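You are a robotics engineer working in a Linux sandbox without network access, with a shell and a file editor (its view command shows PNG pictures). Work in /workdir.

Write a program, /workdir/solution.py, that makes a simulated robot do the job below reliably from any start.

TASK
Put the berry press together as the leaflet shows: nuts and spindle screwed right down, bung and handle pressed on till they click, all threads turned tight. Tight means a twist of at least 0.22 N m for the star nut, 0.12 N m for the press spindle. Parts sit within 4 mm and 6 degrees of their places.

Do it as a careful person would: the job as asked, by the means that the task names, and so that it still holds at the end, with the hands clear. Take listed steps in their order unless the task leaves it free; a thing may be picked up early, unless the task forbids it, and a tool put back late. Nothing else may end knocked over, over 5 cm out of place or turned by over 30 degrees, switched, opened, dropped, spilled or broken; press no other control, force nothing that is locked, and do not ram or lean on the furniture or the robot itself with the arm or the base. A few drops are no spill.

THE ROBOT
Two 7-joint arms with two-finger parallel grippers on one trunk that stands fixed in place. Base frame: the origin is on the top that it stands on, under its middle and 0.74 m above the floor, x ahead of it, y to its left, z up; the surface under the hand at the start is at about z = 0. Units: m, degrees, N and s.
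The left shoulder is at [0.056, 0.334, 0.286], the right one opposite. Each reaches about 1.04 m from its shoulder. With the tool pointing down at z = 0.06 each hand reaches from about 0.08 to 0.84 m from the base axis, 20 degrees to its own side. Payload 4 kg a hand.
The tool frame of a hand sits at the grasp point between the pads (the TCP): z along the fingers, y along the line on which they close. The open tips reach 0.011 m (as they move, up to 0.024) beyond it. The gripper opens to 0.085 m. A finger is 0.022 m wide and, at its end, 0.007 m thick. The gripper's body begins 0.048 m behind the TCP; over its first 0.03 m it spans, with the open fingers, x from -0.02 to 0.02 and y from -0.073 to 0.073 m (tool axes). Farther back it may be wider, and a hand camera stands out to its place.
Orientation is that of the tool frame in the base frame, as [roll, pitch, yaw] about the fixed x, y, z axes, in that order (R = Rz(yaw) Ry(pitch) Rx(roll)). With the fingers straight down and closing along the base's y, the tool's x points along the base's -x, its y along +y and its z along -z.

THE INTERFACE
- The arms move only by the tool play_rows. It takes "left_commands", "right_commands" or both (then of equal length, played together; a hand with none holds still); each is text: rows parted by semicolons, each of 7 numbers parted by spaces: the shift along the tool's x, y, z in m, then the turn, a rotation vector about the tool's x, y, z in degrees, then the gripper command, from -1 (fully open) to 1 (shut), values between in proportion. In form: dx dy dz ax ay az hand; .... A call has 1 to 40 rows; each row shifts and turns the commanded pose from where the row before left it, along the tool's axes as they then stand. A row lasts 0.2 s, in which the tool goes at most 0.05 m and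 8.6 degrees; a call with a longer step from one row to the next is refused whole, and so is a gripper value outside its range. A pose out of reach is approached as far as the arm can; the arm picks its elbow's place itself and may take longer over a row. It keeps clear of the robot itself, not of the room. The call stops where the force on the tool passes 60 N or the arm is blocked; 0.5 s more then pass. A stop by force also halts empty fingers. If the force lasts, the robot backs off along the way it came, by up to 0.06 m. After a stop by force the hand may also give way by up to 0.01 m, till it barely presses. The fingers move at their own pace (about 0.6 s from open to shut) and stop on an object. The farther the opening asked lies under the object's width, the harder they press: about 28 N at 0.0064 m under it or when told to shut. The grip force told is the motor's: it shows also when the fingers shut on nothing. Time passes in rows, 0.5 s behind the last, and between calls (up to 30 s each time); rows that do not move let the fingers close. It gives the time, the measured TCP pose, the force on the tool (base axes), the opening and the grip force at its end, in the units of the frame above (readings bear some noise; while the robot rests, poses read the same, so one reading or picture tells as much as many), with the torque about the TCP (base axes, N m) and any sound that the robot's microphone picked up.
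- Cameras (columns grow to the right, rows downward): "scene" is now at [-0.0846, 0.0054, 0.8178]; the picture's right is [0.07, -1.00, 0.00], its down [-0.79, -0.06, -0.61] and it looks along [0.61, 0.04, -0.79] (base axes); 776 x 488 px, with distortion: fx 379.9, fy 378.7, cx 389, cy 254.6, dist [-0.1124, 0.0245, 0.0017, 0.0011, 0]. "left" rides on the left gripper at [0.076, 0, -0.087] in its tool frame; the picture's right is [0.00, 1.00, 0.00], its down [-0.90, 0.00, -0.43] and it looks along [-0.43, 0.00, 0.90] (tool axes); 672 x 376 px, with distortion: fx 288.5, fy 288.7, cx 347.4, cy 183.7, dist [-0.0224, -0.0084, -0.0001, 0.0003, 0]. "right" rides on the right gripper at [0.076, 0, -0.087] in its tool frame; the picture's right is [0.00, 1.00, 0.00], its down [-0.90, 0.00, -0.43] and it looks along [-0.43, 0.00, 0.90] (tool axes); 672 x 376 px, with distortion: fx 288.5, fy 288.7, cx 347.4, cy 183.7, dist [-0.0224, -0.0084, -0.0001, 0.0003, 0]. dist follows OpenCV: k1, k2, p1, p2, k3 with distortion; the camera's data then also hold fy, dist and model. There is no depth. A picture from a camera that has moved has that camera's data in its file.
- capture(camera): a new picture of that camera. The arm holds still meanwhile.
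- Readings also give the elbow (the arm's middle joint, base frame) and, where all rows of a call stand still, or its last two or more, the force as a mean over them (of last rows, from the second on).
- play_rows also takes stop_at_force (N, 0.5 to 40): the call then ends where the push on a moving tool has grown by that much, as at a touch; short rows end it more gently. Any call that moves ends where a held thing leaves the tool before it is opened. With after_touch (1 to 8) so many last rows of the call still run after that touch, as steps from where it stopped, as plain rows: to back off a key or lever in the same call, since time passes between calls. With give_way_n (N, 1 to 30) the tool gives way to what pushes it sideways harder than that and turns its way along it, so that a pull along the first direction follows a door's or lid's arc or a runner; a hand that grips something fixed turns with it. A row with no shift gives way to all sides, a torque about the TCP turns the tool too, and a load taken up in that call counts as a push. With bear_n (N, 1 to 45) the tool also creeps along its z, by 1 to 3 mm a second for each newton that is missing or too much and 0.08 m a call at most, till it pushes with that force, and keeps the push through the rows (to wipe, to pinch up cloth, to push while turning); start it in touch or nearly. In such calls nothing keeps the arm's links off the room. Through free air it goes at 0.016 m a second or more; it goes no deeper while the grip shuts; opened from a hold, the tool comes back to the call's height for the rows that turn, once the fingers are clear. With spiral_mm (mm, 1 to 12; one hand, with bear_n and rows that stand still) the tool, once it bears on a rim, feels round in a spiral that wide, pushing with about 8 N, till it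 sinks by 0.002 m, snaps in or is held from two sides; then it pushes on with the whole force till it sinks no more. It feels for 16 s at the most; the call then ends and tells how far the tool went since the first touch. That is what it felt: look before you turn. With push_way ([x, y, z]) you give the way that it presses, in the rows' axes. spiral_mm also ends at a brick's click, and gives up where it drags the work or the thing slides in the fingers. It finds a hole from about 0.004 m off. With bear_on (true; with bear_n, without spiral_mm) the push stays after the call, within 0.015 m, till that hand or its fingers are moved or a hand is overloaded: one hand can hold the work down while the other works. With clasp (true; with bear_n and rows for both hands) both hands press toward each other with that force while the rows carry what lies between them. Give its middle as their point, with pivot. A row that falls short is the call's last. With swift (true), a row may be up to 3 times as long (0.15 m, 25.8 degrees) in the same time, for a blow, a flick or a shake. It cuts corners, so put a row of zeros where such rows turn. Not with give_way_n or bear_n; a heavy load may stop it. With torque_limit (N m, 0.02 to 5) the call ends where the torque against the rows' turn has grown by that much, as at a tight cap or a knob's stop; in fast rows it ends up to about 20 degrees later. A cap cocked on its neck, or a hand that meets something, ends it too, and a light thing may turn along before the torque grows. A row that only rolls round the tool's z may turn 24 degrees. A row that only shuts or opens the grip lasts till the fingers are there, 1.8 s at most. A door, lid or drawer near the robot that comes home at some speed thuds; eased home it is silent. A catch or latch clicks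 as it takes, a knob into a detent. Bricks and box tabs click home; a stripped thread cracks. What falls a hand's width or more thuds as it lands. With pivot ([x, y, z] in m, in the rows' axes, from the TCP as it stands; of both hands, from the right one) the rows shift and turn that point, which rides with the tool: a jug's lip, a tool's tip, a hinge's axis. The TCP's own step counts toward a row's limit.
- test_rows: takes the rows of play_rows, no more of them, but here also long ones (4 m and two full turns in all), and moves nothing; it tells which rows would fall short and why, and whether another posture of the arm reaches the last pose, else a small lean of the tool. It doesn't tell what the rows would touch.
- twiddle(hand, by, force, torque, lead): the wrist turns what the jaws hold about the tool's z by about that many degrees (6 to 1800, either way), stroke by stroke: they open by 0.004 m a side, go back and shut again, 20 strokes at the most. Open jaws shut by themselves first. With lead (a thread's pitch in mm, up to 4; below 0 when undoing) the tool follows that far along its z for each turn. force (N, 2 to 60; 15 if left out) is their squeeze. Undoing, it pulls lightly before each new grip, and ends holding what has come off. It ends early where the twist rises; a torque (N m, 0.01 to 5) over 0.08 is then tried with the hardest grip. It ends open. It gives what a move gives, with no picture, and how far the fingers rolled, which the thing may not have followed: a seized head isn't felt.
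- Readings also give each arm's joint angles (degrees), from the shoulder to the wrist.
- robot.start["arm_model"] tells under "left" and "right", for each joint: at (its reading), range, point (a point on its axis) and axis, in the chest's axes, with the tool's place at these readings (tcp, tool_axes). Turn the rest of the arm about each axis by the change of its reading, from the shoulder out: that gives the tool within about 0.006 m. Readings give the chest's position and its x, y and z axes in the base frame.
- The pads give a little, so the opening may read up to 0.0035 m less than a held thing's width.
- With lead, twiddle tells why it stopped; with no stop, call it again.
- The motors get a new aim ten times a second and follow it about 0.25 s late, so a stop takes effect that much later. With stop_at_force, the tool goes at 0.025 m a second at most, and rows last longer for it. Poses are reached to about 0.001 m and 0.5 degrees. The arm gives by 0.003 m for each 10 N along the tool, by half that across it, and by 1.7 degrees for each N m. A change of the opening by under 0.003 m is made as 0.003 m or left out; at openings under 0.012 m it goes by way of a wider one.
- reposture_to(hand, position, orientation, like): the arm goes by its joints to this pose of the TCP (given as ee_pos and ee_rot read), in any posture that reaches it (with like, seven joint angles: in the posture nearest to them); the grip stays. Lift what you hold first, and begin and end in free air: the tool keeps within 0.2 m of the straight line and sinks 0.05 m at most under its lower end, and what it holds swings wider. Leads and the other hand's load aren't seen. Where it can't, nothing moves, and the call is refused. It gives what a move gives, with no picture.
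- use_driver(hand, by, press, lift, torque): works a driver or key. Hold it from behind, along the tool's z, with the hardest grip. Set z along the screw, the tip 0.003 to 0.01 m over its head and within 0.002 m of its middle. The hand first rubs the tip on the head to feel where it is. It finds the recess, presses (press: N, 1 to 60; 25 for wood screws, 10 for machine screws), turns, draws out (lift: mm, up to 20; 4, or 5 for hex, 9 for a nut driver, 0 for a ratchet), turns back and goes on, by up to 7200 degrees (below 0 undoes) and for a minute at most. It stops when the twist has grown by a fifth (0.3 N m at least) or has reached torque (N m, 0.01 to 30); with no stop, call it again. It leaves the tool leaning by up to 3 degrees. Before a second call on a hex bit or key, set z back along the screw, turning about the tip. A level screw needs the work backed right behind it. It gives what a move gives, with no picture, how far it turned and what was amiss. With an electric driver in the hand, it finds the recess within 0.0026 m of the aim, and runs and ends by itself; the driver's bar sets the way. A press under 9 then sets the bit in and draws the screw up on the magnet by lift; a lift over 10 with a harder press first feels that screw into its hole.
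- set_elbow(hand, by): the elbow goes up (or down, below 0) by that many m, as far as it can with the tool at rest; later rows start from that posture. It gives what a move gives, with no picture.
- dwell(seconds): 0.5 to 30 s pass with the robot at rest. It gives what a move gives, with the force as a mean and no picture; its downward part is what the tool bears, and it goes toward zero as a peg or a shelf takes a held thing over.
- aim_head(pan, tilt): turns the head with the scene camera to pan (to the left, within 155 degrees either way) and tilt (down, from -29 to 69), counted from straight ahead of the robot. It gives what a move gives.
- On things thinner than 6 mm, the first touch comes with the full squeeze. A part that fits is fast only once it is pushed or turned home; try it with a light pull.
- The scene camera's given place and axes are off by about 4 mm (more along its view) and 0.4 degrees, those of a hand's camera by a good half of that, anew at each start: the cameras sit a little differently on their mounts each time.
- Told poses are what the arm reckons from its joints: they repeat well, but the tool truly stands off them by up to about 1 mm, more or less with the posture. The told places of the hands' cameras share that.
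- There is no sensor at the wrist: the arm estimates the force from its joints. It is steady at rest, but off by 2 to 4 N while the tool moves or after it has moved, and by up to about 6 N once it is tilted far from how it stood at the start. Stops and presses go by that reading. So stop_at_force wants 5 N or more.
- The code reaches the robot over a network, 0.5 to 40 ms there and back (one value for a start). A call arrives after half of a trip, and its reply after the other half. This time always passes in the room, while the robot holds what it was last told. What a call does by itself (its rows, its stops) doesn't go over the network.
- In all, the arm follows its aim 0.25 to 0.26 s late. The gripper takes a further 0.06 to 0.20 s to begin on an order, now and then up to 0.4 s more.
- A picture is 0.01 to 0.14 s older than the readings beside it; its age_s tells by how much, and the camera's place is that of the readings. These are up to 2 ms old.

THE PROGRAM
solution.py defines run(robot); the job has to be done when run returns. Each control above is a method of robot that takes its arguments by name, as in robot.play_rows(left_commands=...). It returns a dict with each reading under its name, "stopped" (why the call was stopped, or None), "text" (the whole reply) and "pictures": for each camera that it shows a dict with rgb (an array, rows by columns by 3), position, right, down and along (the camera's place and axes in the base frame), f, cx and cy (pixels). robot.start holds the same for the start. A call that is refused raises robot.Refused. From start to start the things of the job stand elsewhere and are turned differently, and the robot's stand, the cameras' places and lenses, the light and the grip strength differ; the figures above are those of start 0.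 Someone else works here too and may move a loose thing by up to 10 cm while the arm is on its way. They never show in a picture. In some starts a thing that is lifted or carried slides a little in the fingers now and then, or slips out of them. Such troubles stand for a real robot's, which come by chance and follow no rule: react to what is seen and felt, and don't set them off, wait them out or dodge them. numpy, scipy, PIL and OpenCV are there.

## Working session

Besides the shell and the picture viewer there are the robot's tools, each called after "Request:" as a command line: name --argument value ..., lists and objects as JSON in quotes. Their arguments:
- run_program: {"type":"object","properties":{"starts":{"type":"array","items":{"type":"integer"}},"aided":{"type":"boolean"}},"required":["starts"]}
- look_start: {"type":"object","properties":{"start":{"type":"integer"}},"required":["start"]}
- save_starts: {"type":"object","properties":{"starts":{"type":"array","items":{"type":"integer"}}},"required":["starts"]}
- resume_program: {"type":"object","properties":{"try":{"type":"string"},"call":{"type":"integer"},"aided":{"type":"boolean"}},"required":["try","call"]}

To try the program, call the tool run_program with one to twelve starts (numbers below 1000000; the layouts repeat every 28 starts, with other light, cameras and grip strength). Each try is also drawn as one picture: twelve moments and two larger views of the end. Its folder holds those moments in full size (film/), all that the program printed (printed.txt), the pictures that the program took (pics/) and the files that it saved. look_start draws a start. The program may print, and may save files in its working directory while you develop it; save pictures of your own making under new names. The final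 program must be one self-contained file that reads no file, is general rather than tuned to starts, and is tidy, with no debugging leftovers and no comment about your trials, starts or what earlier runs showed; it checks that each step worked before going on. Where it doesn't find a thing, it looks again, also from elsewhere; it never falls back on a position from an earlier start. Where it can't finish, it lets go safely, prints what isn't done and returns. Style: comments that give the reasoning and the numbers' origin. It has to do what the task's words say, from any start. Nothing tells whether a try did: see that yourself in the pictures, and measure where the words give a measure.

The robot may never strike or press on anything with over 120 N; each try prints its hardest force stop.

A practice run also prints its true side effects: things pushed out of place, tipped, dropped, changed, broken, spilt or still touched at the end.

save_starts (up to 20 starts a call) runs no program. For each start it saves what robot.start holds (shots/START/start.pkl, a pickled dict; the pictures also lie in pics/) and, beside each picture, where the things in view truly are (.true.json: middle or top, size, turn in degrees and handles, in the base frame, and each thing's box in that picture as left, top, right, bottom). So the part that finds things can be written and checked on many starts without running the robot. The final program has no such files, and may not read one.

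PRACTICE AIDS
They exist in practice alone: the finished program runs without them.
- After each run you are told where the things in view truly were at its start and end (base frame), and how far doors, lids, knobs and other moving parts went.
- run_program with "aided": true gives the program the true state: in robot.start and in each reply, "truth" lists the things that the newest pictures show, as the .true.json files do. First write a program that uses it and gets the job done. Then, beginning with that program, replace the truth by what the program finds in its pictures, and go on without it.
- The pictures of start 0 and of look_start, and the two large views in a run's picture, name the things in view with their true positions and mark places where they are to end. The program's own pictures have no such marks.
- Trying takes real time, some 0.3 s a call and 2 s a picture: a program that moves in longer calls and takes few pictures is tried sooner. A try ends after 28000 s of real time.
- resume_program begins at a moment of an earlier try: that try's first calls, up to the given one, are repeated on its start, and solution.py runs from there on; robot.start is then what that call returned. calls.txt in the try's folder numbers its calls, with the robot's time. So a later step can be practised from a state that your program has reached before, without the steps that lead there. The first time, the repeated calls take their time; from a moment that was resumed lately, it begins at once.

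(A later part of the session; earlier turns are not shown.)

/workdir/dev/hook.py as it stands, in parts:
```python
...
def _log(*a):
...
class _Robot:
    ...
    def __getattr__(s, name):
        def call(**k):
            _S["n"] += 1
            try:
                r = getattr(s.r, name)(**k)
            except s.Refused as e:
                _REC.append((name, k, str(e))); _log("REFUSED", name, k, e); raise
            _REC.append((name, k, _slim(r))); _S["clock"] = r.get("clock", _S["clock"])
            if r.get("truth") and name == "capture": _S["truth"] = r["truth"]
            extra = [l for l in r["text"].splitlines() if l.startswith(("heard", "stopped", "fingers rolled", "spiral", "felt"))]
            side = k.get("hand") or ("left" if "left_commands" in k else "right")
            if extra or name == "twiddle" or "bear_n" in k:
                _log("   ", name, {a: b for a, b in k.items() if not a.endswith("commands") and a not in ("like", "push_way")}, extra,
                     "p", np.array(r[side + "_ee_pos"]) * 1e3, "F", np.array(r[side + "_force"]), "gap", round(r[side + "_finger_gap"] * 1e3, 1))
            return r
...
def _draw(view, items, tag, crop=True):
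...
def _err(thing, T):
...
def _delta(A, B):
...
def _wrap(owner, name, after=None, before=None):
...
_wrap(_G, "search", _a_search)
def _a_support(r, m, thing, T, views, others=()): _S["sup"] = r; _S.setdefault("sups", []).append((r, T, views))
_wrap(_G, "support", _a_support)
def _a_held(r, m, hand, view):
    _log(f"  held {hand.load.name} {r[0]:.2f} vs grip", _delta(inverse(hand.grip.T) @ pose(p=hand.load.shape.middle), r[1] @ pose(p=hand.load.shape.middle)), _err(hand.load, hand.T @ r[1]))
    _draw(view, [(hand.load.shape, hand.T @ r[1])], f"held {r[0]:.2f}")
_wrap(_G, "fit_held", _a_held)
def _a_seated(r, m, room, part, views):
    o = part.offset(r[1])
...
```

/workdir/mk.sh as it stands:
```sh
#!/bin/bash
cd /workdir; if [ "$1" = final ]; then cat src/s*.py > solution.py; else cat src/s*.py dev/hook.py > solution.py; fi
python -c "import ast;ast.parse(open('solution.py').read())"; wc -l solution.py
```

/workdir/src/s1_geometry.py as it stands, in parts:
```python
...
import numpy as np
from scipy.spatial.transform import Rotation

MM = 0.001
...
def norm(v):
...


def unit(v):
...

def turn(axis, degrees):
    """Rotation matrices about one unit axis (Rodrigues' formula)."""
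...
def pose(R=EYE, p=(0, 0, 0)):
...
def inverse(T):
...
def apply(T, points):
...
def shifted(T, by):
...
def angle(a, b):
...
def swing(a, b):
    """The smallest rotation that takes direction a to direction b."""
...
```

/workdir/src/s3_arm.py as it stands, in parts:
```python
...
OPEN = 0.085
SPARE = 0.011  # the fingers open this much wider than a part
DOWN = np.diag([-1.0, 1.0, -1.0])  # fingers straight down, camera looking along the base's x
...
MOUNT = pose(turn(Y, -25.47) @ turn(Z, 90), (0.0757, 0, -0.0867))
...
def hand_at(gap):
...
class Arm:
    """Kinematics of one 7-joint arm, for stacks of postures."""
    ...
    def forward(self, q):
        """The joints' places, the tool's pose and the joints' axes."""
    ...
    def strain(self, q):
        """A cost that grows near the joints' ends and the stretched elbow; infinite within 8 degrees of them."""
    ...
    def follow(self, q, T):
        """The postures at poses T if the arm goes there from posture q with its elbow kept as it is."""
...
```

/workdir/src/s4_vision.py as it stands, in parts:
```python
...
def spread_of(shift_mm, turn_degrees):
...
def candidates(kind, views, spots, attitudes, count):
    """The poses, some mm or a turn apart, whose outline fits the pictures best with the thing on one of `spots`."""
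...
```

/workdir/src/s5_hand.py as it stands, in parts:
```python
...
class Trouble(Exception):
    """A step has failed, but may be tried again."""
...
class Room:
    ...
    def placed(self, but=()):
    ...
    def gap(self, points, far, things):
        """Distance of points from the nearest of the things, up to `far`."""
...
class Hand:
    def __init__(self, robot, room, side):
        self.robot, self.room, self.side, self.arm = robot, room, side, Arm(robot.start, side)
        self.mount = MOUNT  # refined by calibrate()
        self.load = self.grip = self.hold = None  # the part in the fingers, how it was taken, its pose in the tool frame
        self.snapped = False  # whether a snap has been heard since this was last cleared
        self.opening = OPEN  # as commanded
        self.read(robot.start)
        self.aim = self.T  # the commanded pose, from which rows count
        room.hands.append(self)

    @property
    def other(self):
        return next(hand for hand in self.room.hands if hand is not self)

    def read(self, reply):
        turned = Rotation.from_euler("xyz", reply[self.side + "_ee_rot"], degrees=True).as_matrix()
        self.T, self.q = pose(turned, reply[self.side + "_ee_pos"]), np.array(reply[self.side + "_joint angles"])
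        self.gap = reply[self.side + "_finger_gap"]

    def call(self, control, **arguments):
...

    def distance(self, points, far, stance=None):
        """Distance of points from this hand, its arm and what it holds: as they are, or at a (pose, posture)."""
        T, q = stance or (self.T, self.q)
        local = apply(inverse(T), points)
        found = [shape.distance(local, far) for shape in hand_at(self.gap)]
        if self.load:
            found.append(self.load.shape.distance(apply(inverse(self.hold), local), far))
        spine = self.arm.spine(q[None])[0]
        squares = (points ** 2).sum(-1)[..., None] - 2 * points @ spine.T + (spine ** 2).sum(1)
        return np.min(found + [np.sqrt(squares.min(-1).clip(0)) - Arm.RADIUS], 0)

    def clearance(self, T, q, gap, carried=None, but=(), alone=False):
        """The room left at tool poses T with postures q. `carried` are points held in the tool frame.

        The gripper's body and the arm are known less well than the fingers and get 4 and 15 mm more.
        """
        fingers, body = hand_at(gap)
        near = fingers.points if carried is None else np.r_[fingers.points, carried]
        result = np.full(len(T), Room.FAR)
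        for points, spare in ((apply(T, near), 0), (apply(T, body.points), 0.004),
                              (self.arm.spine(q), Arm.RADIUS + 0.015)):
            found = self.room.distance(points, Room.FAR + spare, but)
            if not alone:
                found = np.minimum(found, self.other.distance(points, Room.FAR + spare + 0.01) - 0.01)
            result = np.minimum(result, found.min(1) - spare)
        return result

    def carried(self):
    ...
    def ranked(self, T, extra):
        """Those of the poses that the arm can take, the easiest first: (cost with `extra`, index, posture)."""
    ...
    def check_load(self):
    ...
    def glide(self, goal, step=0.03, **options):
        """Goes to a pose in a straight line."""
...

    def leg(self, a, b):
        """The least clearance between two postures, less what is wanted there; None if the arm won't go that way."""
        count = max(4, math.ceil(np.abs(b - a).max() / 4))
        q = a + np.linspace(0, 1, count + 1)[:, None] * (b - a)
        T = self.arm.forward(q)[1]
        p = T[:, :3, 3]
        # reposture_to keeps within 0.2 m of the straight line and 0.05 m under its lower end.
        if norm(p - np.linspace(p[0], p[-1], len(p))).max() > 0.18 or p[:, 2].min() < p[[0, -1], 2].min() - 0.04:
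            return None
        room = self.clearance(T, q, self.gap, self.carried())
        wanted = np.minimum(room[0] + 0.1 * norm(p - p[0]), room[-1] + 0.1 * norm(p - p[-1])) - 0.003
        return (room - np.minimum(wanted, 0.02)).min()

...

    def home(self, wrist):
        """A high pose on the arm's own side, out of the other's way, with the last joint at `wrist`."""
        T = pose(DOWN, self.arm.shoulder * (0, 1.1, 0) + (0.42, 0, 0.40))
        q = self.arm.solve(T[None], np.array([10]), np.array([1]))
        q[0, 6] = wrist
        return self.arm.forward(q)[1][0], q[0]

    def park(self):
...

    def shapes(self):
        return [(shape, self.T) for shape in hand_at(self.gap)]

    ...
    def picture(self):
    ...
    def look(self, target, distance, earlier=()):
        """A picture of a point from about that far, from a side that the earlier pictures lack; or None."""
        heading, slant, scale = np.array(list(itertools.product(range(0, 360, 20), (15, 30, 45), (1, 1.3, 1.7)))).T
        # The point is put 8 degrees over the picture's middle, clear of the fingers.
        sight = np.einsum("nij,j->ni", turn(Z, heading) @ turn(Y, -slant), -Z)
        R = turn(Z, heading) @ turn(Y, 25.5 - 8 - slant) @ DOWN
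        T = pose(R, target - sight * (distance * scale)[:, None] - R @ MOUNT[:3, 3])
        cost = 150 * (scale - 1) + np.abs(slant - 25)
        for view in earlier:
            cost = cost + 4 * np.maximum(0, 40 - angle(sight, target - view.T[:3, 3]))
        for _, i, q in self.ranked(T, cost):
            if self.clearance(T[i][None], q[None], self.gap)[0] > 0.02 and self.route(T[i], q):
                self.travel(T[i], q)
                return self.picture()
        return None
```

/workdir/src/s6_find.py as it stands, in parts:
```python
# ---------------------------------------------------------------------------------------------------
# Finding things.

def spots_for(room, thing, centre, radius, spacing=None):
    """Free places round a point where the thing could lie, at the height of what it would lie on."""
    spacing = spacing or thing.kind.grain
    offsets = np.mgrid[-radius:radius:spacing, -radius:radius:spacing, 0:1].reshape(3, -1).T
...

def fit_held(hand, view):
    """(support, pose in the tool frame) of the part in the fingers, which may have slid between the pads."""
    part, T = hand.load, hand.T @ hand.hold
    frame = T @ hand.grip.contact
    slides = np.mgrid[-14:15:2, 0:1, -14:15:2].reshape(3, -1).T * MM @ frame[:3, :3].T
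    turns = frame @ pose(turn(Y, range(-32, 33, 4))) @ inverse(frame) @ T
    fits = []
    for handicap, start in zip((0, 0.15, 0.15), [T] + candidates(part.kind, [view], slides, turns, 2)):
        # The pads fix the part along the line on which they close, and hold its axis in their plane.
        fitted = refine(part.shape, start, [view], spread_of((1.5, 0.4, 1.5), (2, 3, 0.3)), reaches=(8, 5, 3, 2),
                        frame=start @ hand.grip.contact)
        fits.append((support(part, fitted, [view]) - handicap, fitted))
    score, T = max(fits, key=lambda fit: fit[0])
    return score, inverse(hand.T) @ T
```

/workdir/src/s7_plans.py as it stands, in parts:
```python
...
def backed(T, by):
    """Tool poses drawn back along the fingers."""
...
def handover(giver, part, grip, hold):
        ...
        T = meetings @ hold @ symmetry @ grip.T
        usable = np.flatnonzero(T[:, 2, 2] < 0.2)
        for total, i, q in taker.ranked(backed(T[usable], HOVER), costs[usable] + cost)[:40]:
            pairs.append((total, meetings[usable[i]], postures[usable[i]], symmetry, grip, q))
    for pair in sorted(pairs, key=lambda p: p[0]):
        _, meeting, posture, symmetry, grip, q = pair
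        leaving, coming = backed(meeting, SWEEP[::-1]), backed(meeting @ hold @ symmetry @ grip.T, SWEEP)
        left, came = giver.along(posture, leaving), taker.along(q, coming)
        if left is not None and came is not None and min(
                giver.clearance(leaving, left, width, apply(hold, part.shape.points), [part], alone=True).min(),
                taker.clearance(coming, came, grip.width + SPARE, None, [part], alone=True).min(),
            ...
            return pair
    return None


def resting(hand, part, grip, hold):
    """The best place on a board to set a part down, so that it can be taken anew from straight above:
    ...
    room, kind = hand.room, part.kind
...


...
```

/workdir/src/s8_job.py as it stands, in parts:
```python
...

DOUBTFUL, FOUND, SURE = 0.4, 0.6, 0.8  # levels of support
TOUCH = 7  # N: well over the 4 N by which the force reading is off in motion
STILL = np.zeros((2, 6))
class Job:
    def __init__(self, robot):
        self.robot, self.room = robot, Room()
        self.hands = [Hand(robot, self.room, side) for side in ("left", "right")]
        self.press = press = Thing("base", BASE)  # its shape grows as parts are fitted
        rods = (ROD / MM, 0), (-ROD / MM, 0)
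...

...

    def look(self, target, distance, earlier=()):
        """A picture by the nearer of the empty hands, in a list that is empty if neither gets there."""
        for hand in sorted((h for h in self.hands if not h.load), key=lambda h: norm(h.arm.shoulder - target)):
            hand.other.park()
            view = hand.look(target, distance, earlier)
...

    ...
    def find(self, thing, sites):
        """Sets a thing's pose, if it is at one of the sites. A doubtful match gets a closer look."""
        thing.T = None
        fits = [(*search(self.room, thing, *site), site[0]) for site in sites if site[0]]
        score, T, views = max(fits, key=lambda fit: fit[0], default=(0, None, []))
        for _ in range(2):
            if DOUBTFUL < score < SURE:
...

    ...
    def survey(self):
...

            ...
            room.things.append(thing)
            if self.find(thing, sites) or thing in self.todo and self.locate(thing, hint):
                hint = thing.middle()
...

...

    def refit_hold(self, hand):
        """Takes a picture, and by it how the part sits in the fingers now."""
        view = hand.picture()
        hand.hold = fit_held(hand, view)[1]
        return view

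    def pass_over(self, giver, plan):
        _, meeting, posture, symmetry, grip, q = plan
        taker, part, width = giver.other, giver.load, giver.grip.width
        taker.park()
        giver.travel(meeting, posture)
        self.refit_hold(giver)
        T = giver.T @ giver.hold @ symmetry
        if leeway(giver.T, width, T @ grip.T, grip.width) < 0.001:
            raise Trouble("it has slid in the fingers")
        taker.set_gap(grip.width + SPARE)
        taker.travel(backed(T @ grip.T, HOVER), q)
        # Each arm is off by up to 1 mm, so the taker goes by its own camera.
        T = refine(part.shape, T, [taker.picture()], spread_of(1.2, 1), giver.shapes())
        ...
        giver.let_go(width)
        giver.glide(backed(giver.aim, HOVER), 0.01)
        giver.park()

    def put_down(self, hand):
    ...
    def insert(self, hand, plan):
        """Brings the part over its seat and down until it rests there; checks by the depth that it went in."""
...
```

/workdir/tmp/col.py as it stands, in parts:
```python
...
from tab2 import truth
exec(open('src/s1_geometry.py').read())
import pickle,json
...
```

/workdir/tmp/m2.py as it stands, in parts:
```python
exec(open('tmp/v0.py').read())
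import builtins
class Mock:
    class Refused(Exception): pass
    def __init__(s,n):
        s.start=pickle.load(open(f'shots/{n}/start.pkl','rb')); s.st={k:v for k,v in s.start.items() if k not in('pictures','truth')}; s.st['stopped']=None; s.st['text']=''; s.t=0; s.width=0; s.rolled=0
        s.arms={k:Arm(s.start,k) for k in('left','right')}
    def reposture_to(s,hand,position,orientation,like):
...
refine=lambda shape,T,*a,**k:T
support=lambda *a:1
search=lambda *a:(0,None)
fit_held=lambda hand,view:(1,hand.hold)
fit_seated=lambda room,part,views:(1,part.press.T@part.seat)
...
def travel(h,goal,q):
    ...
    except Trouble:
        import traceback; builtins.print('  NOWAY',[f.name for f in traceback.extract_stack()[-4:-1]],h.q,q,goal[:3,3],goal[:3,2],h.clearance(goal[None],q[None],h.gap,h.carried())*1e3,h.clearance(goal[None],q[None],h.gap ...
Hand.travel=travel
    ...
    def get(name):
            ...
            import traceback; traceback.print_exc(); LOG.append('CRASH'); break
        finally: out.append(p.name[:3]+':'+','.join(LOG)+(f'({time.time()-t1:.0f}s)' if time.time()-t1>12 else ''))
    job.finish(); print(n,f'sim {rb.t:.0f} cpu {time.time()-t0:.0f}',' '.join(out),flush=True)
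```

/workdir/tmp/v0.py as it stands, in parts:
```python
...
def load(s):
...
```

```bash
cd /workdir && cat > tmp/ed.py <<'E'
def sub(f,a,b):
    f='/workdir/src/'+f if '/' not in f else f
    s=open(f).read(); assert s.count(a)==1,(f,s.count(a),a[:80]); open(f,'w').write(s.replace(a,b))
def cut(f,a,b,new):
    """replace from the start of a up to (not including) b"""
    f='/workdir/src/'+f if '/' not in f else f
    s=open(f).read(); assert s.count(a)==1,(f,s.count(a),a); i=s.index(a); j=s.index(b,i+1) if b else len(s); open(f,'w').write(s[:i]+new+s[j:])
E
python - <<'E'
import sys; sys.path.insert(0,'/workdir/tmp')
from ed import *
sub('s1_geometry.py','from scipy.spatial','from scipy.sparse.csgraph import dijkstra\nfrom scipy.spatial')
cut('s5_hand.py','    def leg(self, a, b):','    def home(self, wrist):','''    def free(self, a, b):
        """Whether the joints' straight way between two postures is free: by 20 mm, or less near an end that has less."""
        q = np.linspace(a, b, max(5, math.ceil(np.abs(b - a).max() / 4)))
        T = self.arm.forward(q)[1]
        p, room = T[:, :3, 3], self.clearance(T, q, self.gap, self.carried())
        wanted = np.minimum(room[0] + 0.1 * norm(p - p[0]), room[-1] + 0.1 * norm(p - p[-1])) - 0.003
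        return (room > np.minimum(wanted, 0.02)).all()

    def stops(self, goal, q):
        """Postures in free air to go by: over and behind either end, at home, and anywhere high up."""
        found, wrist = [], (self.q[6] + q[6]) / 2
        for T, posture in (self.T, self.q), (goal, q):
            ways = np.array([Z, -T[:3, 2], unit((self.arm.shoulder - T[:3, 3]) * (1, 1, 0))])
            moves = np.array([(7, 0, 0), (17, 0, 0), (0, 8, 0), (10, 10, 0), (12, 0, 10), (25, 0, 15)]) / 100 @ ways
            found.append(self.arm.follow(posture, shifted(T, moves)))
        places = np.mgrid[0.3:0.71:0.2, -0.4:0.41:0.2, 0.25:0.46:0.2].reshape(3, -1).T
        high = np.r_[self.arm.postures(pose(DOWN, places))[0][:, 1], [self.home(wrist)[1]]]
        high[:, 6] = wrist
        found = np.concatenate(found + [high])
        found = found[np.isfinite(self.arm.strain(found))]
        return found[self.clearance(self.arm.forward(found)[1], found, self.gap, self.carried()) > 0.01]

    def route(self, goal, q):
        """The shortest chain of postures with free ways between them, from the present one to q; or None."""
        if self.free(self.q, q):
            return np.array([self.q, q])
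        nodes, checked = np.r_[[self.q], self.stops(goal, q), [q]], set()
        lengths = np.abs(nodes[:, None] - nodes).max(-1) + 15  # a stop takes as long as 15 degrees do
        while len(checked) < 200:  # only the legs of what would be the best chain are checked
            _, before = dijkstra(lengths, indices=0, return_predecessors=True)
            chain = [len(nodes) - 1]
            while chain[0] > 0:
                chain.insert(0, before[chain[0]])
            if chain[0] < 0:
                break
            leg = next((leg for leg in zip(chain, chain[1:]) if leg not in checked), None)
            if leg is None:
                return nodes[chain]
            checked.add(leg)
            if not self.free(*nodes[list(leg)]):
                lengths[leg] = np.inf
        return None

    def reposture(self, T, q, halvings=2):
        """One move by the joints. What the arm refuses as a whole, it takes in halves."""
        angles = Rotation.from_matrix(T[:3, :3]).as_euler("xyz", degrees=True)
        try:
            reply = self.call("reposture_to", hand=self.side, position=T[:3, 3].tolist(), orientation=angles.tolist(),
                              like=q.tolist())
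        except Trouble:
            if not halvings:
                raise
            halfway = (self.q + q) / 2
            self.reposture(self.arm.forward(halfway[None])[1][0], halfway, halvings - 1)
            return self.reposture(T, q, halvings - 1)
        self.aim = self.T if reply["stopped"] else T
        self.check_load()
        if reply["stopped"]:
            raise Trouble(f"the {self.side} arm was stopped: {reply['stopped']}")

    def travel(self, goal, q):
        """Goes to a pose round whatever is in the way, in pieces so short that the arm keeps to the checked path."""
        chain = self.route(goal, q)
        if chain is None:
            raise Trouble(f"the {self.side} arm finds no free way")
        postures = np.concatenate([np.linspace(a, b, math.ceil(np.abs(b - a)[:6].max() / 50 + 1e-6) + 1)[1:]
                                   for a, b in zip(chain, chain[1:])])
        for T, posture in zip([*self.arm.forward(postures)[1][:-1], goal], postures):
            self.reposture(T, posture)

''')
sub('s5_hand.py','''    def shapes(self):''','''    def get_room(self):
        """Has the other hand park; if this one is in its way, this one goes first."""
        try:
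            self.other.park()
        except Trouble:
            self.park()
            self.other.park()

    def shapes(self):''')
sub('s5_hand.py','> 0.02 and self.route(T[i], q):','> 0.02 and self.route(T[i], q) is not None:')
s=open('/workdir/src/s8_job.py').read().replace('hand.other.park()','hand.get_room()').replace('        taker.park()\n','        giver.get_room()\n').replace('''        giver.glide(backed(giver.aim, HOVER), 0.01)
        giver.park()
''','''        giver.glide(backed(giver.aim, HOVER), 0.01)
        taker.get_room()
''')
open('/workdir/src/s8_job.py','w').write(s)
sub('s8_job.py','''        thing.T = None
        fits = [(*search(self.room, thing, *site), site[0]) for site in sites if site[0]]
        score, T, views = max(fits, key=lambda fit: fit[0], default=(0, None, []))
''','''        thing.T, score, T, views = None, 0, None, []
        for site in sites:
            if site[0] and score < SURE:
                score, T, views = max((score, T, views), (*search(self.room, thing, *site), site[0]), key=lambda fit: fit[0])
''')
sub('s8_job.py','''            if self.find(thing, sites) or thing in''','''            sites.sort(key=lambda site: norm(site[1] - hint))
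            if self.find(thing, sites) or thing in''')
sub('/workdir/tmp/m2.py',"""        import traceback; builtins.print('  NOWAY',[f.name for f in traceback.extract_stack()[-4:-1]],h.q,q,goal[:3,3],goal[:3,2],h.clearance(goal[None],q[None],h.gap,h.carried())*1e3,h.clearance(goal[None],q[None],h.gap,h.carried(),alone=True)*1e3); raise""",
"""        import traceback; LOG.append('NOWAY'); LOG.count('NOWAY')<2 and builtins.print('  NOWAY',[f.name for f in traceback.extract_stack()[-4:-1]],h.q.round(0),q.round(0),goal[:3,3],goal[:3,2],h.clearance(h.T[None],h.q[None],h.gap,h.carried())*1e3,h.clearance(goal[None],q[None],h.gap,h.carried())*1e3); raise""")
sub('/workdir/tmp/m2.py',"import builtins\n","import builtins\nLOG=[]\ndef print(*a,**k):\n    if str(a[0]).startswith('The '): LOG.append('!'+a[0].split(':')[1][:14])\n    else: builtins.print(*a,**k)\n")
sub('/workdir/tmp/m2.py',"finally: out.append(p.name[:3]+':'+','.join(LOG)+","finally: out.append(p.name[:3]+':'+','.join(LOG)[:70]+")
E
export OMP_NUM_THREADS=1 OPENBLAS_NUM_THREADS=1
(python tmp/m2.py 26 18 8 19 27 12 2 > tmp/o1.txt 2>&1 &) ; ./mk.sh
```

```text
1869 solution.py
```

Request:
run_program --starts '[0]' --aided true

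```text
start 0: the program ran to its end; ended at 677 s after 344 calls; force stops 0; side effects: none; picture: runs/023_start0/film.png
truly, at the start (base frame, m): berry press base middle [0.462, 0.033, 0.089], turned 97.0 degrees; drain plate middle [0.643, -0.177, 0.024], turned -88.0 degrees; press basket middle [0.682, -0.336, 0.052], turned -51.0 degrees; wooden ram middle [0.43, -0.251, 0.055], turned -146.0 degrees; press yoke middle [0.529, 0.319, 0.02], turned 97.0 degrees; spacer sleeve middle [0.436, 0.231, 0.075], turned 95.0 degrees; spacer sleeve middle [0.43, 0.3, 0.075], turned 95.0 degrees; star nut middle [0.635, 0.249, 0.02], turned 95.0 degrees; star nut middle [0.661, 0.322, 0.02], turned -131.0 degrees; press spindle middle [0.434, 0.421, 0.021], turned -64.0 degrees; press handle middle [0.554, 0.483, 0.021], turned -34.0 degrees; outlet bung middle [0.583, 0.365, 0.018], turned 51.0 degrees; berry press leaflet middle [0.202, -0.041, 0.133], turned 101.0 degrees; press fittings board middle [0.526, 0.349, 0.02], turned 95.0 degrees; press parts board middle [0.538, -0.266, 0.005], turned 96.0 degrees
truly, at the end (base frame, m): berry press base middle [0.462, 0.033, 0.089], turned 97.0 degrees; drain plate middle [0.643, -0.177, 0.024], turned -88.0 degrees; press basket middle [0.682, -0.336, 0.052], turned -51.0 degrees; wooden ram middle [0.43, -0.251, 0.055], turned -146.0 degrees; press yoke middle [0.529, 0.319, 0.02], turned 97.0 degrees; spacer sleeve middle [0.436, 0.231, 0.075], turned 95.0 degrees; spacer sleeve middle [0.43, 0.3, 0.075], turned 95.0 degrees; star nut middle [0.635, 0.249, 0.02], turned 95.0 degrees; star nut middle [0.661, 0.322, 0.02], turned -131.0 degrees; press spindle middle [0.434, 0.421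, 0.021], turned -64.0 degrees; press handle middle [0.554, 0.483, 0.021], turned -34.0 degrees; outlet bung middle [0.528, 0.047, 0.06], turned 32.0 degrees; press fittings board middle [0.526, 0.349, 0.02], turned 95.0 degrees; citrus press lever middle [0.19, 0.702, 0.386], turned to 80.0 degrees (shut 80.0, open 0.0); press parts board middle [0.538, -0.266, 0.005], turned 96.0 degrees; yellow t-shirt middle [0.279, -0.568, 0.032], its own corners (two of the hem, then the upper outer ends) [[0.275, -0.489, 0.001], [0.283, -0.561, 0.001], [0.181, -0.617, 0.001], [0.356, -0.513, 0.001]], the middle of its top edge [0.257, -0.652, 0.005], 21% lying open
truly, parts that move: citrus press lever turns from 80 (shut) to 0 (open) degrees: 80 at the start, 80 to 80 on the way, 80 at the end
The bung: it doesn't lie as it was seen before.
The bung: it doesn't click.
The bung: the right arm refuses: it found no way there; nothing moved.
The bung: no hand can get at it.
The bung: no hand can get at it.
The bung: no hand can get at it.
The bung: no hand can get at it.
The bung: no hand can get at it.
The bung: no hand can get at it.
The bung: no hand can get at it.
Stopped: it fails again and again. Not fitted: bung, drain plate, basket, ram, sleeve, sleeve, yoke, star nut, star nut, spindle, handle.
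```

```bash
cd /workdir && sed -n '/ATTEMPT/,$p' runs/023_start0/log.txt | cut -c1-330 | head -60; cat tmp/o1.txt; cat > tmp/ov.py <<'E'
import sys,cv2,glob,numpy as np
d=glob.glob(f'/workdir/runs/{sys.argv[1]}*')[0]; ids=[]
for a in sys.argv[2:]:
    ids+=list(range(int(a.split('-')[0]),int(a.split('-')[-1])+1))
ims=[cv2.imread(f'{d}/ov{i:03d}.jpg') for i in ids]; ims=[i for i in ims if i is not None]
c=min(4,len(ims))
while len(ims)%c: ims.append(np.zeros_like(ims[0]))
cv2.imwrite('/workdir/tmp/a.png',np.vstack([np.hstack(ims[i:i+c]) for i in range(0,len(ims),c)]))
E
python tmp/ov.py 023_start0 1-12
```

```text
[   129 # 65 c  63] ATTEMPT bung
[   129 # 65 c  66]   pick bung ('left', 12, array([18.,  0.,  0.]), array([-1.,  0., -0.]), 'lean', 4)
[   168 # 71 c  66]   search bung r0.01 n1 -> 1.64 mid [583.5 364.3  17.2] tilt 94 err [ 0.5 -0.7 -0.8]
[   168 # 71 c  66]   confirm bung 1.62 d [-0.   1.1  0. ] r [ 0.2 -0.2 -0.6] mid [583.5 364.2  17. ] tilt 94 err [ 0.5 -0.8 -1. ]
[   174 # 74 c  66]   closed left 12.0 of 12
[   178 # 77 c  66]   held bung 0.87 vs grip d [-1.2  0.2 -1.1] r [0.  1.8 0. ] mid [582.9 364.1  76.9] tilt 92 err [-0.1 -0.9 -1.1]
[   178 # 77 c  67]   pass_over
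[   185 # 81 c  67]   held bung 0.86 vs grip d [-1.3  0.3 -1.8] r [0.  1.6 0.1] mid [ 513.9 -136.6  226.2] tilt 52 err [ 0.9 -0.6 -1.8]
[   195 # 88 c  67]   closed right 16.4 of 16
[   205 # 94 c  67]   held bung 0.94 vs grip d [ 4.1 -0.1 -9.4] r [  0.  -20.6  -0. ] mid [ 518.9 -143.4  230. ] tilt 68 err [ 5.9 -7.4  2. ]
[   205 # 94 c  67]   put_down
[   212 # 98 c  68]   held bung 1.23 vs grip d [ 4.3 -0.2 -9.6] r [  0.  -19.4  -0. ] mid [ 535.3 -143.8   96. ] tilt 1 err [ 1.3  1.2 10. ]
[   215 #100 c  68]     play_rows {'stop_at_force': 7} ["stopped in row 4 (right hand): the force on the tool changed by as much as was asked; the commanded pose now lies on the row's line, as far along as the tool got"] p [ 530.6 -153.6   53.9] F [ 1.6 -1.7  0. ] gap 16.4
[   218 #102 c  69]   pick bung ('right', 16, array([ 0. ,  0. , 46.9]), array([ 0.,  0., -1.]), 'lean', 0)
[   223 #106 c  69]   search bung r0.12 n1 -> 1.46 mid [ 520.3 -162.    17.1] tilt 94 err [ 0.3  1.  -0.9]
[   223 #106 c  69] TROUBLE in confirm : it doesn't lie as it was seen before
[   223 #106 c  69] ATTEMPT bung
[   223 #106 c  72]   pick bung ('right', 12, array([-18.,   0.,  -0.]), array([1., 0., 0.]), 'lean', 4)
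[   231 #110 c  73]   search bung r0.01 n1 -> 1.65 mid [ 520.3 -162.4   17.1] tilt 94 err [ 0.3  0.6 -0.9]
[   231 #110 c  73]   confirm bung 1.68 d [-0.  -0.3 -0. ] r [ 0.3 -0.2 -0.6] mid [ 520.3 -162.3   17.1] tilt 94 err [ 0.3  0.7 -0.9]
[   236 #113 c  73]   closed right 11.6 of 12
[   240 #116 c  73]   held bung 0.95 vs grip d [-0.5  0.1 -0.3] r [ 0.  -0.3 -0. ] mid [ 519.9 -162.3   77.6] tilt 94 err [-0.1  0.7 -1.4]
[   240 #116 c  73]   pass_over
[   248 #120 c  73]   held bung 1.12 vs grip d [-0.7  0.1  0. ] r [ 0.   0.2 -0. ] mid [346.6 -52.8 180.5] tilt 48 err [ 0.6  1.2 -1.5]
[   260 #128 c  73]   closed left 16.0 of 16
[   267 #133 c  74]   held bung 0.99 vs grip d [-0.4  0.1  0.9] r [-0.  -1.7 -0. ] mid [348.  -54.  180.1] tilt 50 err [-1.   0.  -0.9]
[   273 #138 c  74]   held bung 1.00 vs grip d [-8.9  0.1 12.7] r [-0.   7.1 -0. ] mid [515.2  34.1 201.7] tilt 9 err [ -4.8  -5.9 -11.3]
[   273 #138 c  74]   press 0.95 d [-0.3  0.1 -0. ] r [ 0.  0. -0.] at [443.7  30.8  -1.1]
[   280 #141 c  74]   held bung 1.14 vs grip d [-8.9  0.1 12.7] r [-0.   6.6 -0. ] mid [520.3  38.7  71. ] tilt 1 err [ -5.7  -7.3 -10. ]
[   280 #141 c  74]   press 0.83 d [-0.4 -0.4  0. ] r [-0.   0.   0.1] at [443.3  30.3  -1.1]
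[   284 #143 c  74]     play_rows {'stop_at_force': 7} ["stopped in row 13 (left hand): the force on the tool changed by as much as was asked; the commanded pose now lies on the row's line, as far along as the tool got"] p [528.9  49.8  90.1] F [-1.9  0.7  2.3] gap 16.0
[   284 #143 c  74]   inserted off 0.4 -2.1 0.2 cost 43
[   284 #143 c  74]   press_home
[   285 #144 c  74]     play_rows {'bear_n': 15} [] p [529.4  49.4  90. ] F [-4.2  2.2 13.6] gap 16.0
[   286 #145 c  74]     play_rows {'bear_n': 23} [] p [529.8  48.8  89.7] F [-6.   3.  21.3] gap 16.0
[   287 #146 c  74]     play_rows {'bear_n': 31} [] p [531.   48.3  88.9] F [-7.5  3.8 28.5] gap 16.4
[   288 #147 c  74]     play_rows {'bear_n': 39} [] p [532.9  48.3  84.9] F [-5.   3.4 32. ] gap 16.4
[   288 #147 c  74] TROUBLE in press_home : it doesn't click
[   296 #149 c  74] ATTEMPT bung
[   296 #149 c  74]   locate
[   312 #158 c  75]   seated bung n3 0.33 off 0.9 -0.4 0.3 mid [520.8  39.5  44.4] tilt 0 err [ -7.2  -7.5 -15.6]
[   312 #158 c  75]   search bung r0.16 n3 -> 0.00 
[   328 #166 c  75]   search bung r0.16 n2 -> 0.00 
[   344 #175 c  76]   search bung r0.16 n2 -> 0.22 mid [539.3  41.5  34. ] tilt 180 err [ 11.3  -5.5 -26. ]
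[   353 #181 c  76]   search bung r0.16 n2 -> 0.00 
[   370 #187 c  77]   search bung r0.16 n2 -> 0.00 
[   385 #196 c  77]   search bung r0.16 n2 -> 0.00 
[   401 #204 c  77]   search bung r0.16 n2 -> 0.00 
[   417 #213 c  77]   search bung r0.16 n2 -> 0.00 
[   432 #221 c  77]   search bung r0.16 n2 -> 0.00 
[   450 #227 c  78]   search bung r0.16 n2 -> 0.00 
[   461 #233 c  78]   search bung r0.16 n2 -> 0.00 
[   475 #241 c  78]   search bung r0.16 n2 -> 0.00 
[   488 #249 c  78]   search bung r0.16 n2 -> 0.00 
[   510 #258 c  79]   search bung r0.16 n2 -> 0.00 
[   521 #264 c  80] REFUSED reposture_to {'hand': 'right', 'position': [0.06033268816765898, -0.06790885528409202, 0.3765375277345663], 'orientation': [179.99588097699498, 27.500267829994122, 159.9957369127087], 'like': [76.88202087719267, 6.405049433213187, -40.364027399002204, 94.96260592929272, 22.61261960266788, 100.69801302
[   523 #266 c  80] REFUSED reposture_to {'hand': 'right', 'position': [0.06033268816765898, -0.06790885528409202, 0.3765375277345663], 'orientation': [179.99588097699498, 27.500267829994122, 159.9957369127087], 'like': [76.88202087719267, 6.405049433213187, -40.364027399002204, 94.96260592929272, 22.61261960266788, 100.69801302
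[   524 #268 c  80] REFUSED reposture_to {'hand': 'right', 'position': [0.06033268816765898, -0.06790885528409202, 0.3765375277345663], 'orientation': [179.99588097699498, 27.500267829994122, 159.9957369127087], 'like': [76.88202087719267, 6.405049433213187, -40.364027399002204, 94.96260592929272, 22.61261960266788, 100.69801302
[   524 #268 c  80] TROUBLE in locate : the right arm refuses: it found no way there; nothing moved
[   524 #268 c  80] ATTEMPT bung
26 sim 1053 cpu 44 bun:l12@37,r16@54,c54 dra:r22@0,c33 bas:l10@0,c20 ram:l24@0,c34 sle:l19@0,c62 sle:l19@0,c64 yok:l30@0,c20 sta:l32@15,PUT,l32@0,c38 sta:l36@15,PUT,l36@0,c32 spi:l12@7,r29@21,c32 han:l16@31,r24@29,c75
18 sim 942 cpu 37 bun:! no hand can g,FAILED dra:r22@0,c29 bas:l10@0,c21 ram:l24@0,c35 sle:l19@0,c66 sle:l19@15,c83 yok:l30@0,c20 sta:l32@15,PUT,l36@0,c35 sta:l36@15,PUT,l36@0,c33 spi:l12@7,r29@80,c51 han:l16@30,PUT,l24@0,c69
  NOWAY ['attempt', 'fetch', 'pass_over'] [-42.  10. -44.  81.   7.  91.  51.] [-23.  29. -10. 123. -65.  67. -27.] [ 0.42 -0.15  0.24] [ 0.07  0.89 -0.45] [30.] [28.77]
8 sim 858 cpu 40 bun:l12@18,r16@29,c42 dra:r22@0,c33 bas:l10@0,c20 ram:l24@0,c36 sle:l19@0,c62 sle:l19@0,c64 yok:l30@0,c33 sta:l32@15,PUT,l32@0,c38 sta:l32@15,PUT,l32@0,c33 spi:l12@7,NOWAY,! the right arm,NOWAY,! the right arm,NOWAY,! the right ar han:PUT,l16@10,PUT,l24@0,c19
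19 sim 935 cpu 24 bun:l12@18,r16@7,c43 dra:r22@0,c40 bas:l10@0,c23 ram:l24@0,c35 sle:l19@15,c91 sle:l19@0,c65 yok:l30@0,c46 sta:l36@0,c48 sta:l36@15,PUT,l36@0,c61 spi:l12@0,r29@21,c81 han:! no hand can g,FAILED
27 sim 1052 cpu 41 bun:l36@30,PUT,l12@4,r16@43,c140 dra:r22@0,c33 bas:l10@0,c25 ram:l24@0,c37 sle:l19@0,c59 sle:l19@15,c88 yok:l30@0,c35 sta:l36@15,PUT,l36@0,c36 sta:l32@15,PUT,l32@0,c58 spi:l12@7,r29@21,c34 han:l24@30,PUT,l24@0,c67
12 sim 1012 cpu 38 bun:l16@30,PUT,l16@0,c30 dra:l22@0,c23 bas:l10@0,c24 ram:l24@0,c32 sle:l19@0,c69 sle:l19@0,c63 yok:l30@0,c23 sta:l32@15,PUT,l32@0,c37 sta:l32@15,PUT,l36@0,c36 spi:l12@7,r29@29,c52 han:l16@61,r24@16,c113
2 sim 931 cpu 32 bun:l12@3,r16@39,c34 dra:r22@0,c23 bas:r10@0,c23 ram:r24@0,c40 sle:r19@15,c85(12s) sle:l19@0,c64 yok:l30@0,c21 sta:l36@0,c35 sta:l36@0,c48 spi:l12@8,r29@62,c33 han:l24@17,c64
```

View /workdir/tmp/a.png

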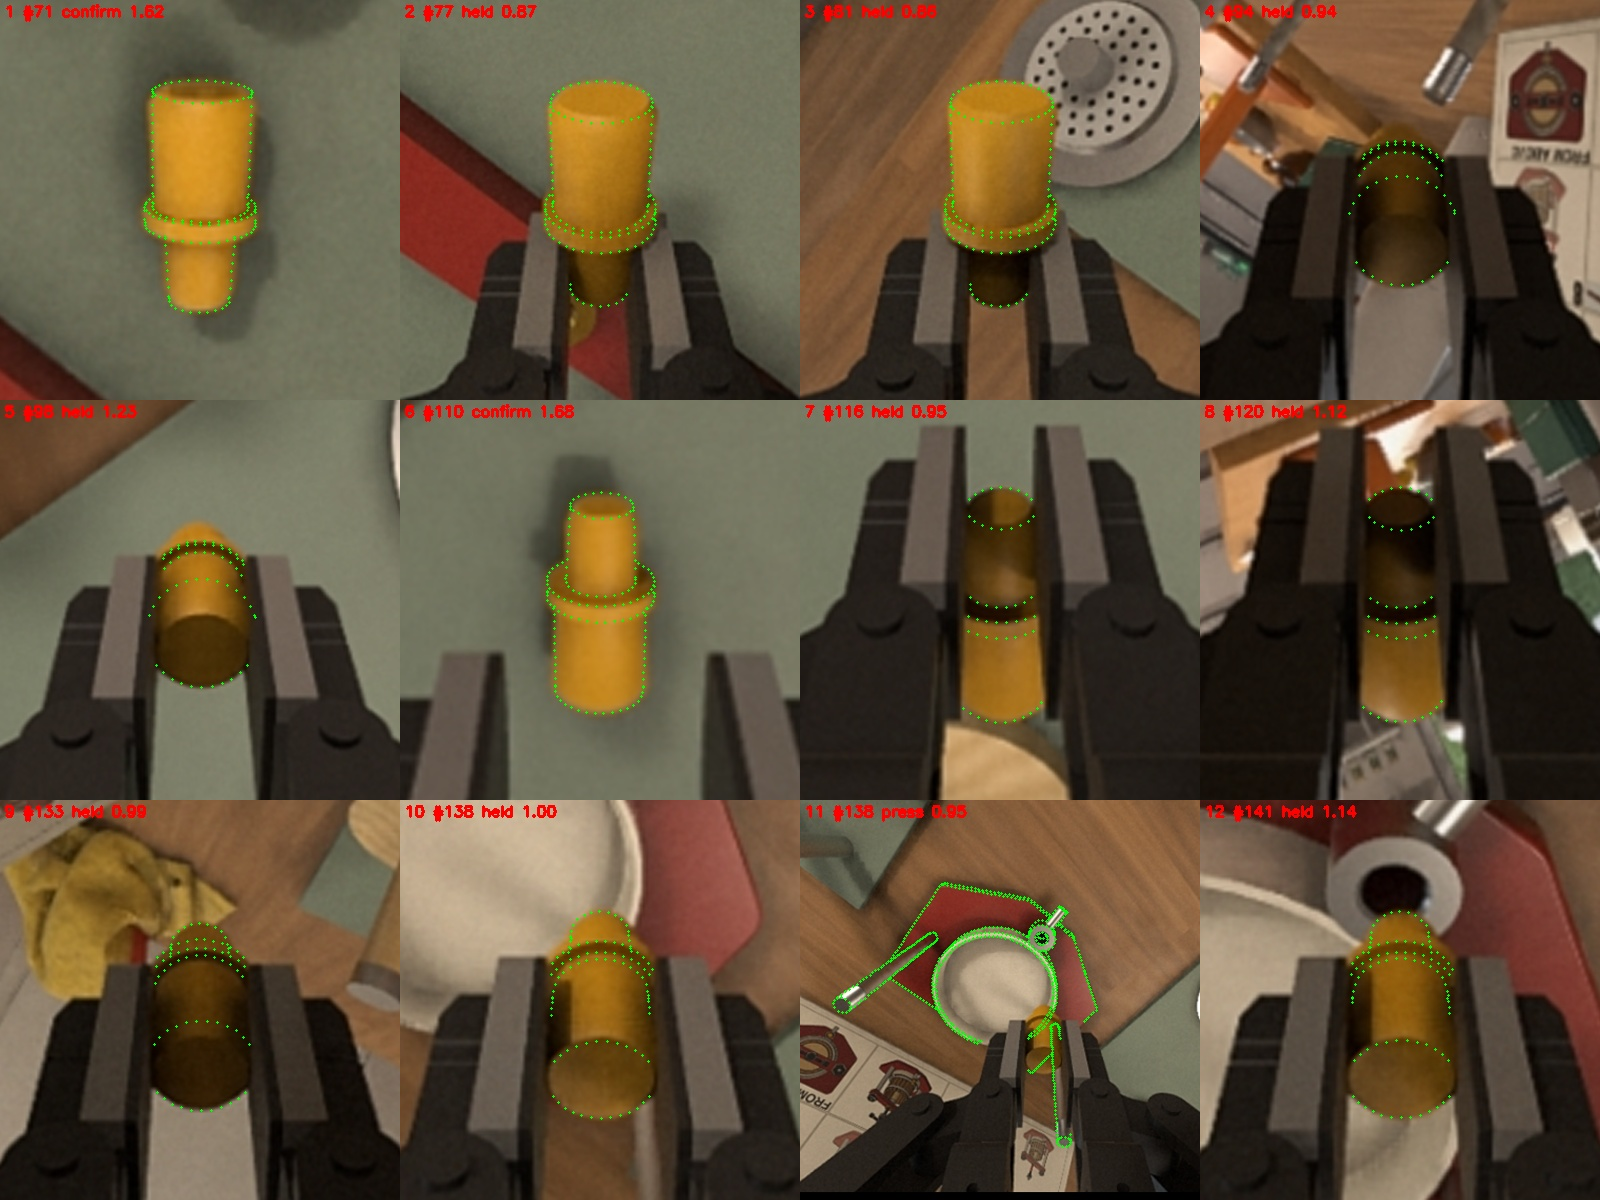

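```bash
cd /workdir && python - <<'E'
import sys; sys.path.insert(0,'/workdir/tmp')
from ed import *
cut('s5_hand.py','    @property\n    def other(self):','    def read(self','')
sub('s5_hand.py','''        self.snapped = False  # whether''','''        self.other = None  # the other hand
        self.snapped = False  # whether''')
sub('s8_job.py','''        self.hands = [Hand(robot, self.room, side) for side in ("left", "right")]
''','''        left, right = self.hands = [Hand(robot, self.room, side) for side in ("left", "right")]
        left.other, right.other = right, left
''')
cut('s5_hand.py','    def distance(self, points, far, stance=None):','    def clearance(','''    def supposed(self, T, q, gap, other=None):
        """This hand as it would be, empty, at another pose and posture, and beside `other`."""
        hand = copy.copy(self)
        hand.T, hand.q, hand.gap, hand.load, hand.other = T, q, gap, None, other
        return hand

    def distance(self, points, far):
        """Distance of points from this hand, its arm and what it holds."""
        local = apply(inverse(self.T), points)
        found = [shape.distance(local, far) for shape in hand_at(self.gap)]
        if self.load:
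            found.append(self.load.shape.distance(apply(inverse(self.hold), local), far))
        spine = self.arm.spine(self.q[None])[0]
        squares = (points ** 2).sum(-1)[..., None] - 2 * points @ spine.T + (spine ** 2).sum(1)
        return np.min(found + [np.sqrt(squares.min(-1).clip(0)) - Arm.RADIUS], 0)

''')
cut('s5_hand.py','    def look(self, target','\x00' and None,'''    def look(self, target, distance, earlier=(), axis=-Z, off=25):
        """A picture of a point from about that far, or None. It is taken from a side that the earlier pictures
        lack, and if possible `off` degrees off the direction `axis`."""
        heading, slant, scale = np.array(list(itertools.product(range(0, 360, 20), range(15, 91, 15), (1, 1.3, 1.7)))).T
        # The point is put 8 degrees over the picture's middle, clear of the fingers.
        sight = np.einsum("nij,j->ni", turn(Z, heading) @ turn(Y, -slant), -Z)
        R, eyes = turn(Z, heading) @ turn(Y, 25.5 - 8 - slant) @ DOWN, target - sight * (distance * scale)[:, None]
        T = pose(R, eyes - R @ MOUNT[:3, 3])
        rays = np.linspace(target - sight * 0.05, eyes, 20, axis=1)
        hidden = np.minimum(self.room.gap(rays, 0.01, self.room.placed()), self.other.distance(rays, 0.01)).min(1) < 0.005
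        cost = 150 * (scale - 1) + np.abs(angle(sight, axis) - off) ** 2 / 15 + 100 * hidden
        for view in earlier:
            cost = cost + 4 * np.maximum(0, 40 - angle(sight, target - view.T[:3, 3]))
        roomy = (option for option in self.ranked(T, cost)
                 if self.clearance(T[option[1]][None], option[2][None], self.gap)[0] > 0.02)
        for _, i, q in itertools.islice(roomy, 4):
            with contextlib.suppress(Trouble):
                self.travel(T[i], q)
                return self.picture()
        return None
''')
cut('s6_find.py','def fit_held(hand, view):',None,'''def track_held(hand, view):
    """The held part's pose in the tool frame, refined by the hand's own picture; None if it seems to have slid.

    One picture tells little of the distance along its line of sight, so that is left as it is.
    """
    part, T, contact = hand.load, hand.T @ hand.hold, (hand.hold @ hand.grip.contact)[:3, 3]
    frame = hand.T @ pose(swing(Z, (contact - MOUNT[:3, 3]) * (1, 0, 1)), contact)
    fitted = refine(part.shape, T, [view], spread_of((1.5, 0.4, 0.15), (0.7, 2, 0.7)), reaches=(7, 4, 3, 2), frame=frame)
    moved = inverse(frame) @ fitted @ inverse(T) @ frame
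    steady = support(part, fitted, [view]) > FOUND and norm(moved[:3, 3]) < 0.0015 and angle(moved[:3, 2], Z) < 4
    return inverse(hand.T) @ fitted if steady else None


def fit_held(hand, views):
    """(support, pose in the tool frame) of a part that may have slid and turned between the pads."""
    part, T, fingers = hand.load, hand.T @ hand.hold, hand.shapes()
    frame = T @ hand.grip.contact
    slides = np.mgrid[-14:15:2, 0:1, -14:15:2].reshape(3, -1).T * MM @ frame[:3, :3].T
    turns = frame @ pose(turn(Y, range(-32, 33, 4))) @ inverse(frame) @ T
    fits = []
    for handicap, start in zip((0, 0.1, 0.1, 0.1), [T] + candidates(part.kind, views, slides, turns, 3)):
        # The pads fix the part along the line on which they close, and hold its axis in their plane.
        fitted = refine(part.shape, start, views, spread_of((1.5, 0.4, 1.5), (2, 3, 0.3)), fingers, (7, 4, 3, 2),
                        start @ hand.grip.contact)
        fits.append((support(part, fitted, views, fingers) - handicap, fitted))
    score, T = max(fits, key=lambda fit: fit[0])
    return score, inverse(hand.T) @ T
''')
sub('s6_find.py','# Finding things.\n','# Finding things.\n\nDOUBTFUL, FOUND, SURE = 0.4, 0.6, 0.8  # levels of support\n\n')
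sub('s8_job.py','DOUBTFUL, FOUND, SURE = 0.4, 0.6, 0.8  # levels of support\n','')
cut('s8_job.py','    def refit_hold(self, hand):','    def pass_over(','''    def refit_hold(self, hand):
        """Takes a picture, and by it how the part sits in the fingers. If it seems to have slid, the other hand's
        camera has a look from the side; if it has, what was planned for the old hold is given up."""
        part, before, view = hand.load, hand.hold, hand.picture()
        hold = track_held(hand, view)
        if hold is None:
            middle = apply(hand.T @ before, part.shape.middle)[0]
            side = hand.other.look(middle, 0.15 + 0.4 * part.shape.size, [view], hand.T[:3, 2], 80)
            score, hold = fit_held(hand, [view, side]) if side else (0, None)
            hand.get_room()
            hand.check_load()
            hold = hold if score > DOUBTFUL else before
        hand.hold = hold
        if angle(hold[:3, 2], before[:3, 2]) > 4 or norm(((hold - before) @ hand.grip.contact)[:3, 3]) > 0.003:
            raise Trouble("it has slid in the fingers")
        return view

''')
cut('s7_plans.py','        if left is not None and came is not None and min(','def resting(','''        if left is None or came is None:
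            continue
        giving, taking = giver.supposed(meeting, posture, width), taker.supposed(coming[-1], came[-1], grip.width)
        room = min(giver.clearance(leaving, left, width, apply(hold, part.shape.points), [part], alone=True).min(),
                   taker.clearance(coming, came, grip.width + SPARE, None, [part], alone=True).min(),
                   giving.distance(taker.arm.spine(came), 0.1).min() - Arm.RADIUS,
                   taking.distance(giver.arm.spine(left), 0.1).min() - Arm.RADIUS)
        # The taker has to get there from its home, and the giver back to its own.
        if room > 0.02 and all(hand.supposed(*hand.home(at[6]), OPEN, other).free(hand.home(at[6])[1], at)
                               for hand, at, other in ((taker, q, giving), (giver, left[-1], taking))):
            return pair
    return None


''')
sub('/workdir/dev/hook.py','''def _a_held(r, m, hand, view):
    _log(f"  held {hand.load.name} {r[0]:.2f} vs grip", _delta(inverse(hand.grip.T) @ pose(p=hand.load.shape.middle), r[1] @ pose(p=hand.load.shape.middle)), _err(hand.load, hand.T @ r[1]))
    _draw(view, [(hand.load.shape, hand.T @ r[1])], f"held {r[0]:.2f}")
_wrap(_G, "fit_held", _a_held)
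''','''def _a_held(r, m, hand, views):
    _log(f"  HELD2 {hand.load.name} {r[0]:.2f} vs grip", _delta(inverse(hand.grip.T) @ hand.grip.contact, r[1] @ hand.grip.contact), _err(hand.load, hand.T @ r[1]))
    for view in views: _draw(view, [(hand.load.shape, hand.T @ r[1])], f"held2 {r[0]:.2f}")
_wrap(_G, "fit_held", _a_held)
def _a_track(r, m, hand, view):
    sc, T, _ = _S["sups"][-1]
    _log(f"  held {hand.load.name} {sc:.2f} {'SLID' if r is None else ''} vs grip", _delta(inverse(hand.grip.T) @ hand.grip.contact, inverse(hand.T) @ T @ hand.grip.contact), _err(hand.load, T))
    _draw(view, [(hand.load.shape, T)], f"held {sc:.2f}")
_wrap(_G, "track_held", _a_track)
''')
sub('/workdir/dev/hook.py','''_S.setdefault("sups", []).append((r, T, views))''','''_S["sups"] = _S.get("sups", [])[-30:] + [(r, T, views)]''')
sub('/workdir/dev/hook.py','''extra = [l for l in''','''extra = [l[:48] for l in''')
sub('/workdir/dev/hook.py','''_log("REFUSED", name, k, e)''','''_log("REFUSED", name, np.array(k.get("position", 0)) * 1e3, e)''')
sub('/workdir/tmp/m2.py','fit_held=lambda hand,view:(1,hand.hold)','track_held=lambda hand,view:hand.hold')
E
export OMP_NUM_THREADS=1 OPENBLAS_NUM_THREADS=1
(python tmp/m2.py 8 0 1 3 4 5 9 10 11 13 14 16 17 20 > tmp/o1.txt 2>&1 &) ; ./mk.sh
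```

```text
1913 solution.py
```

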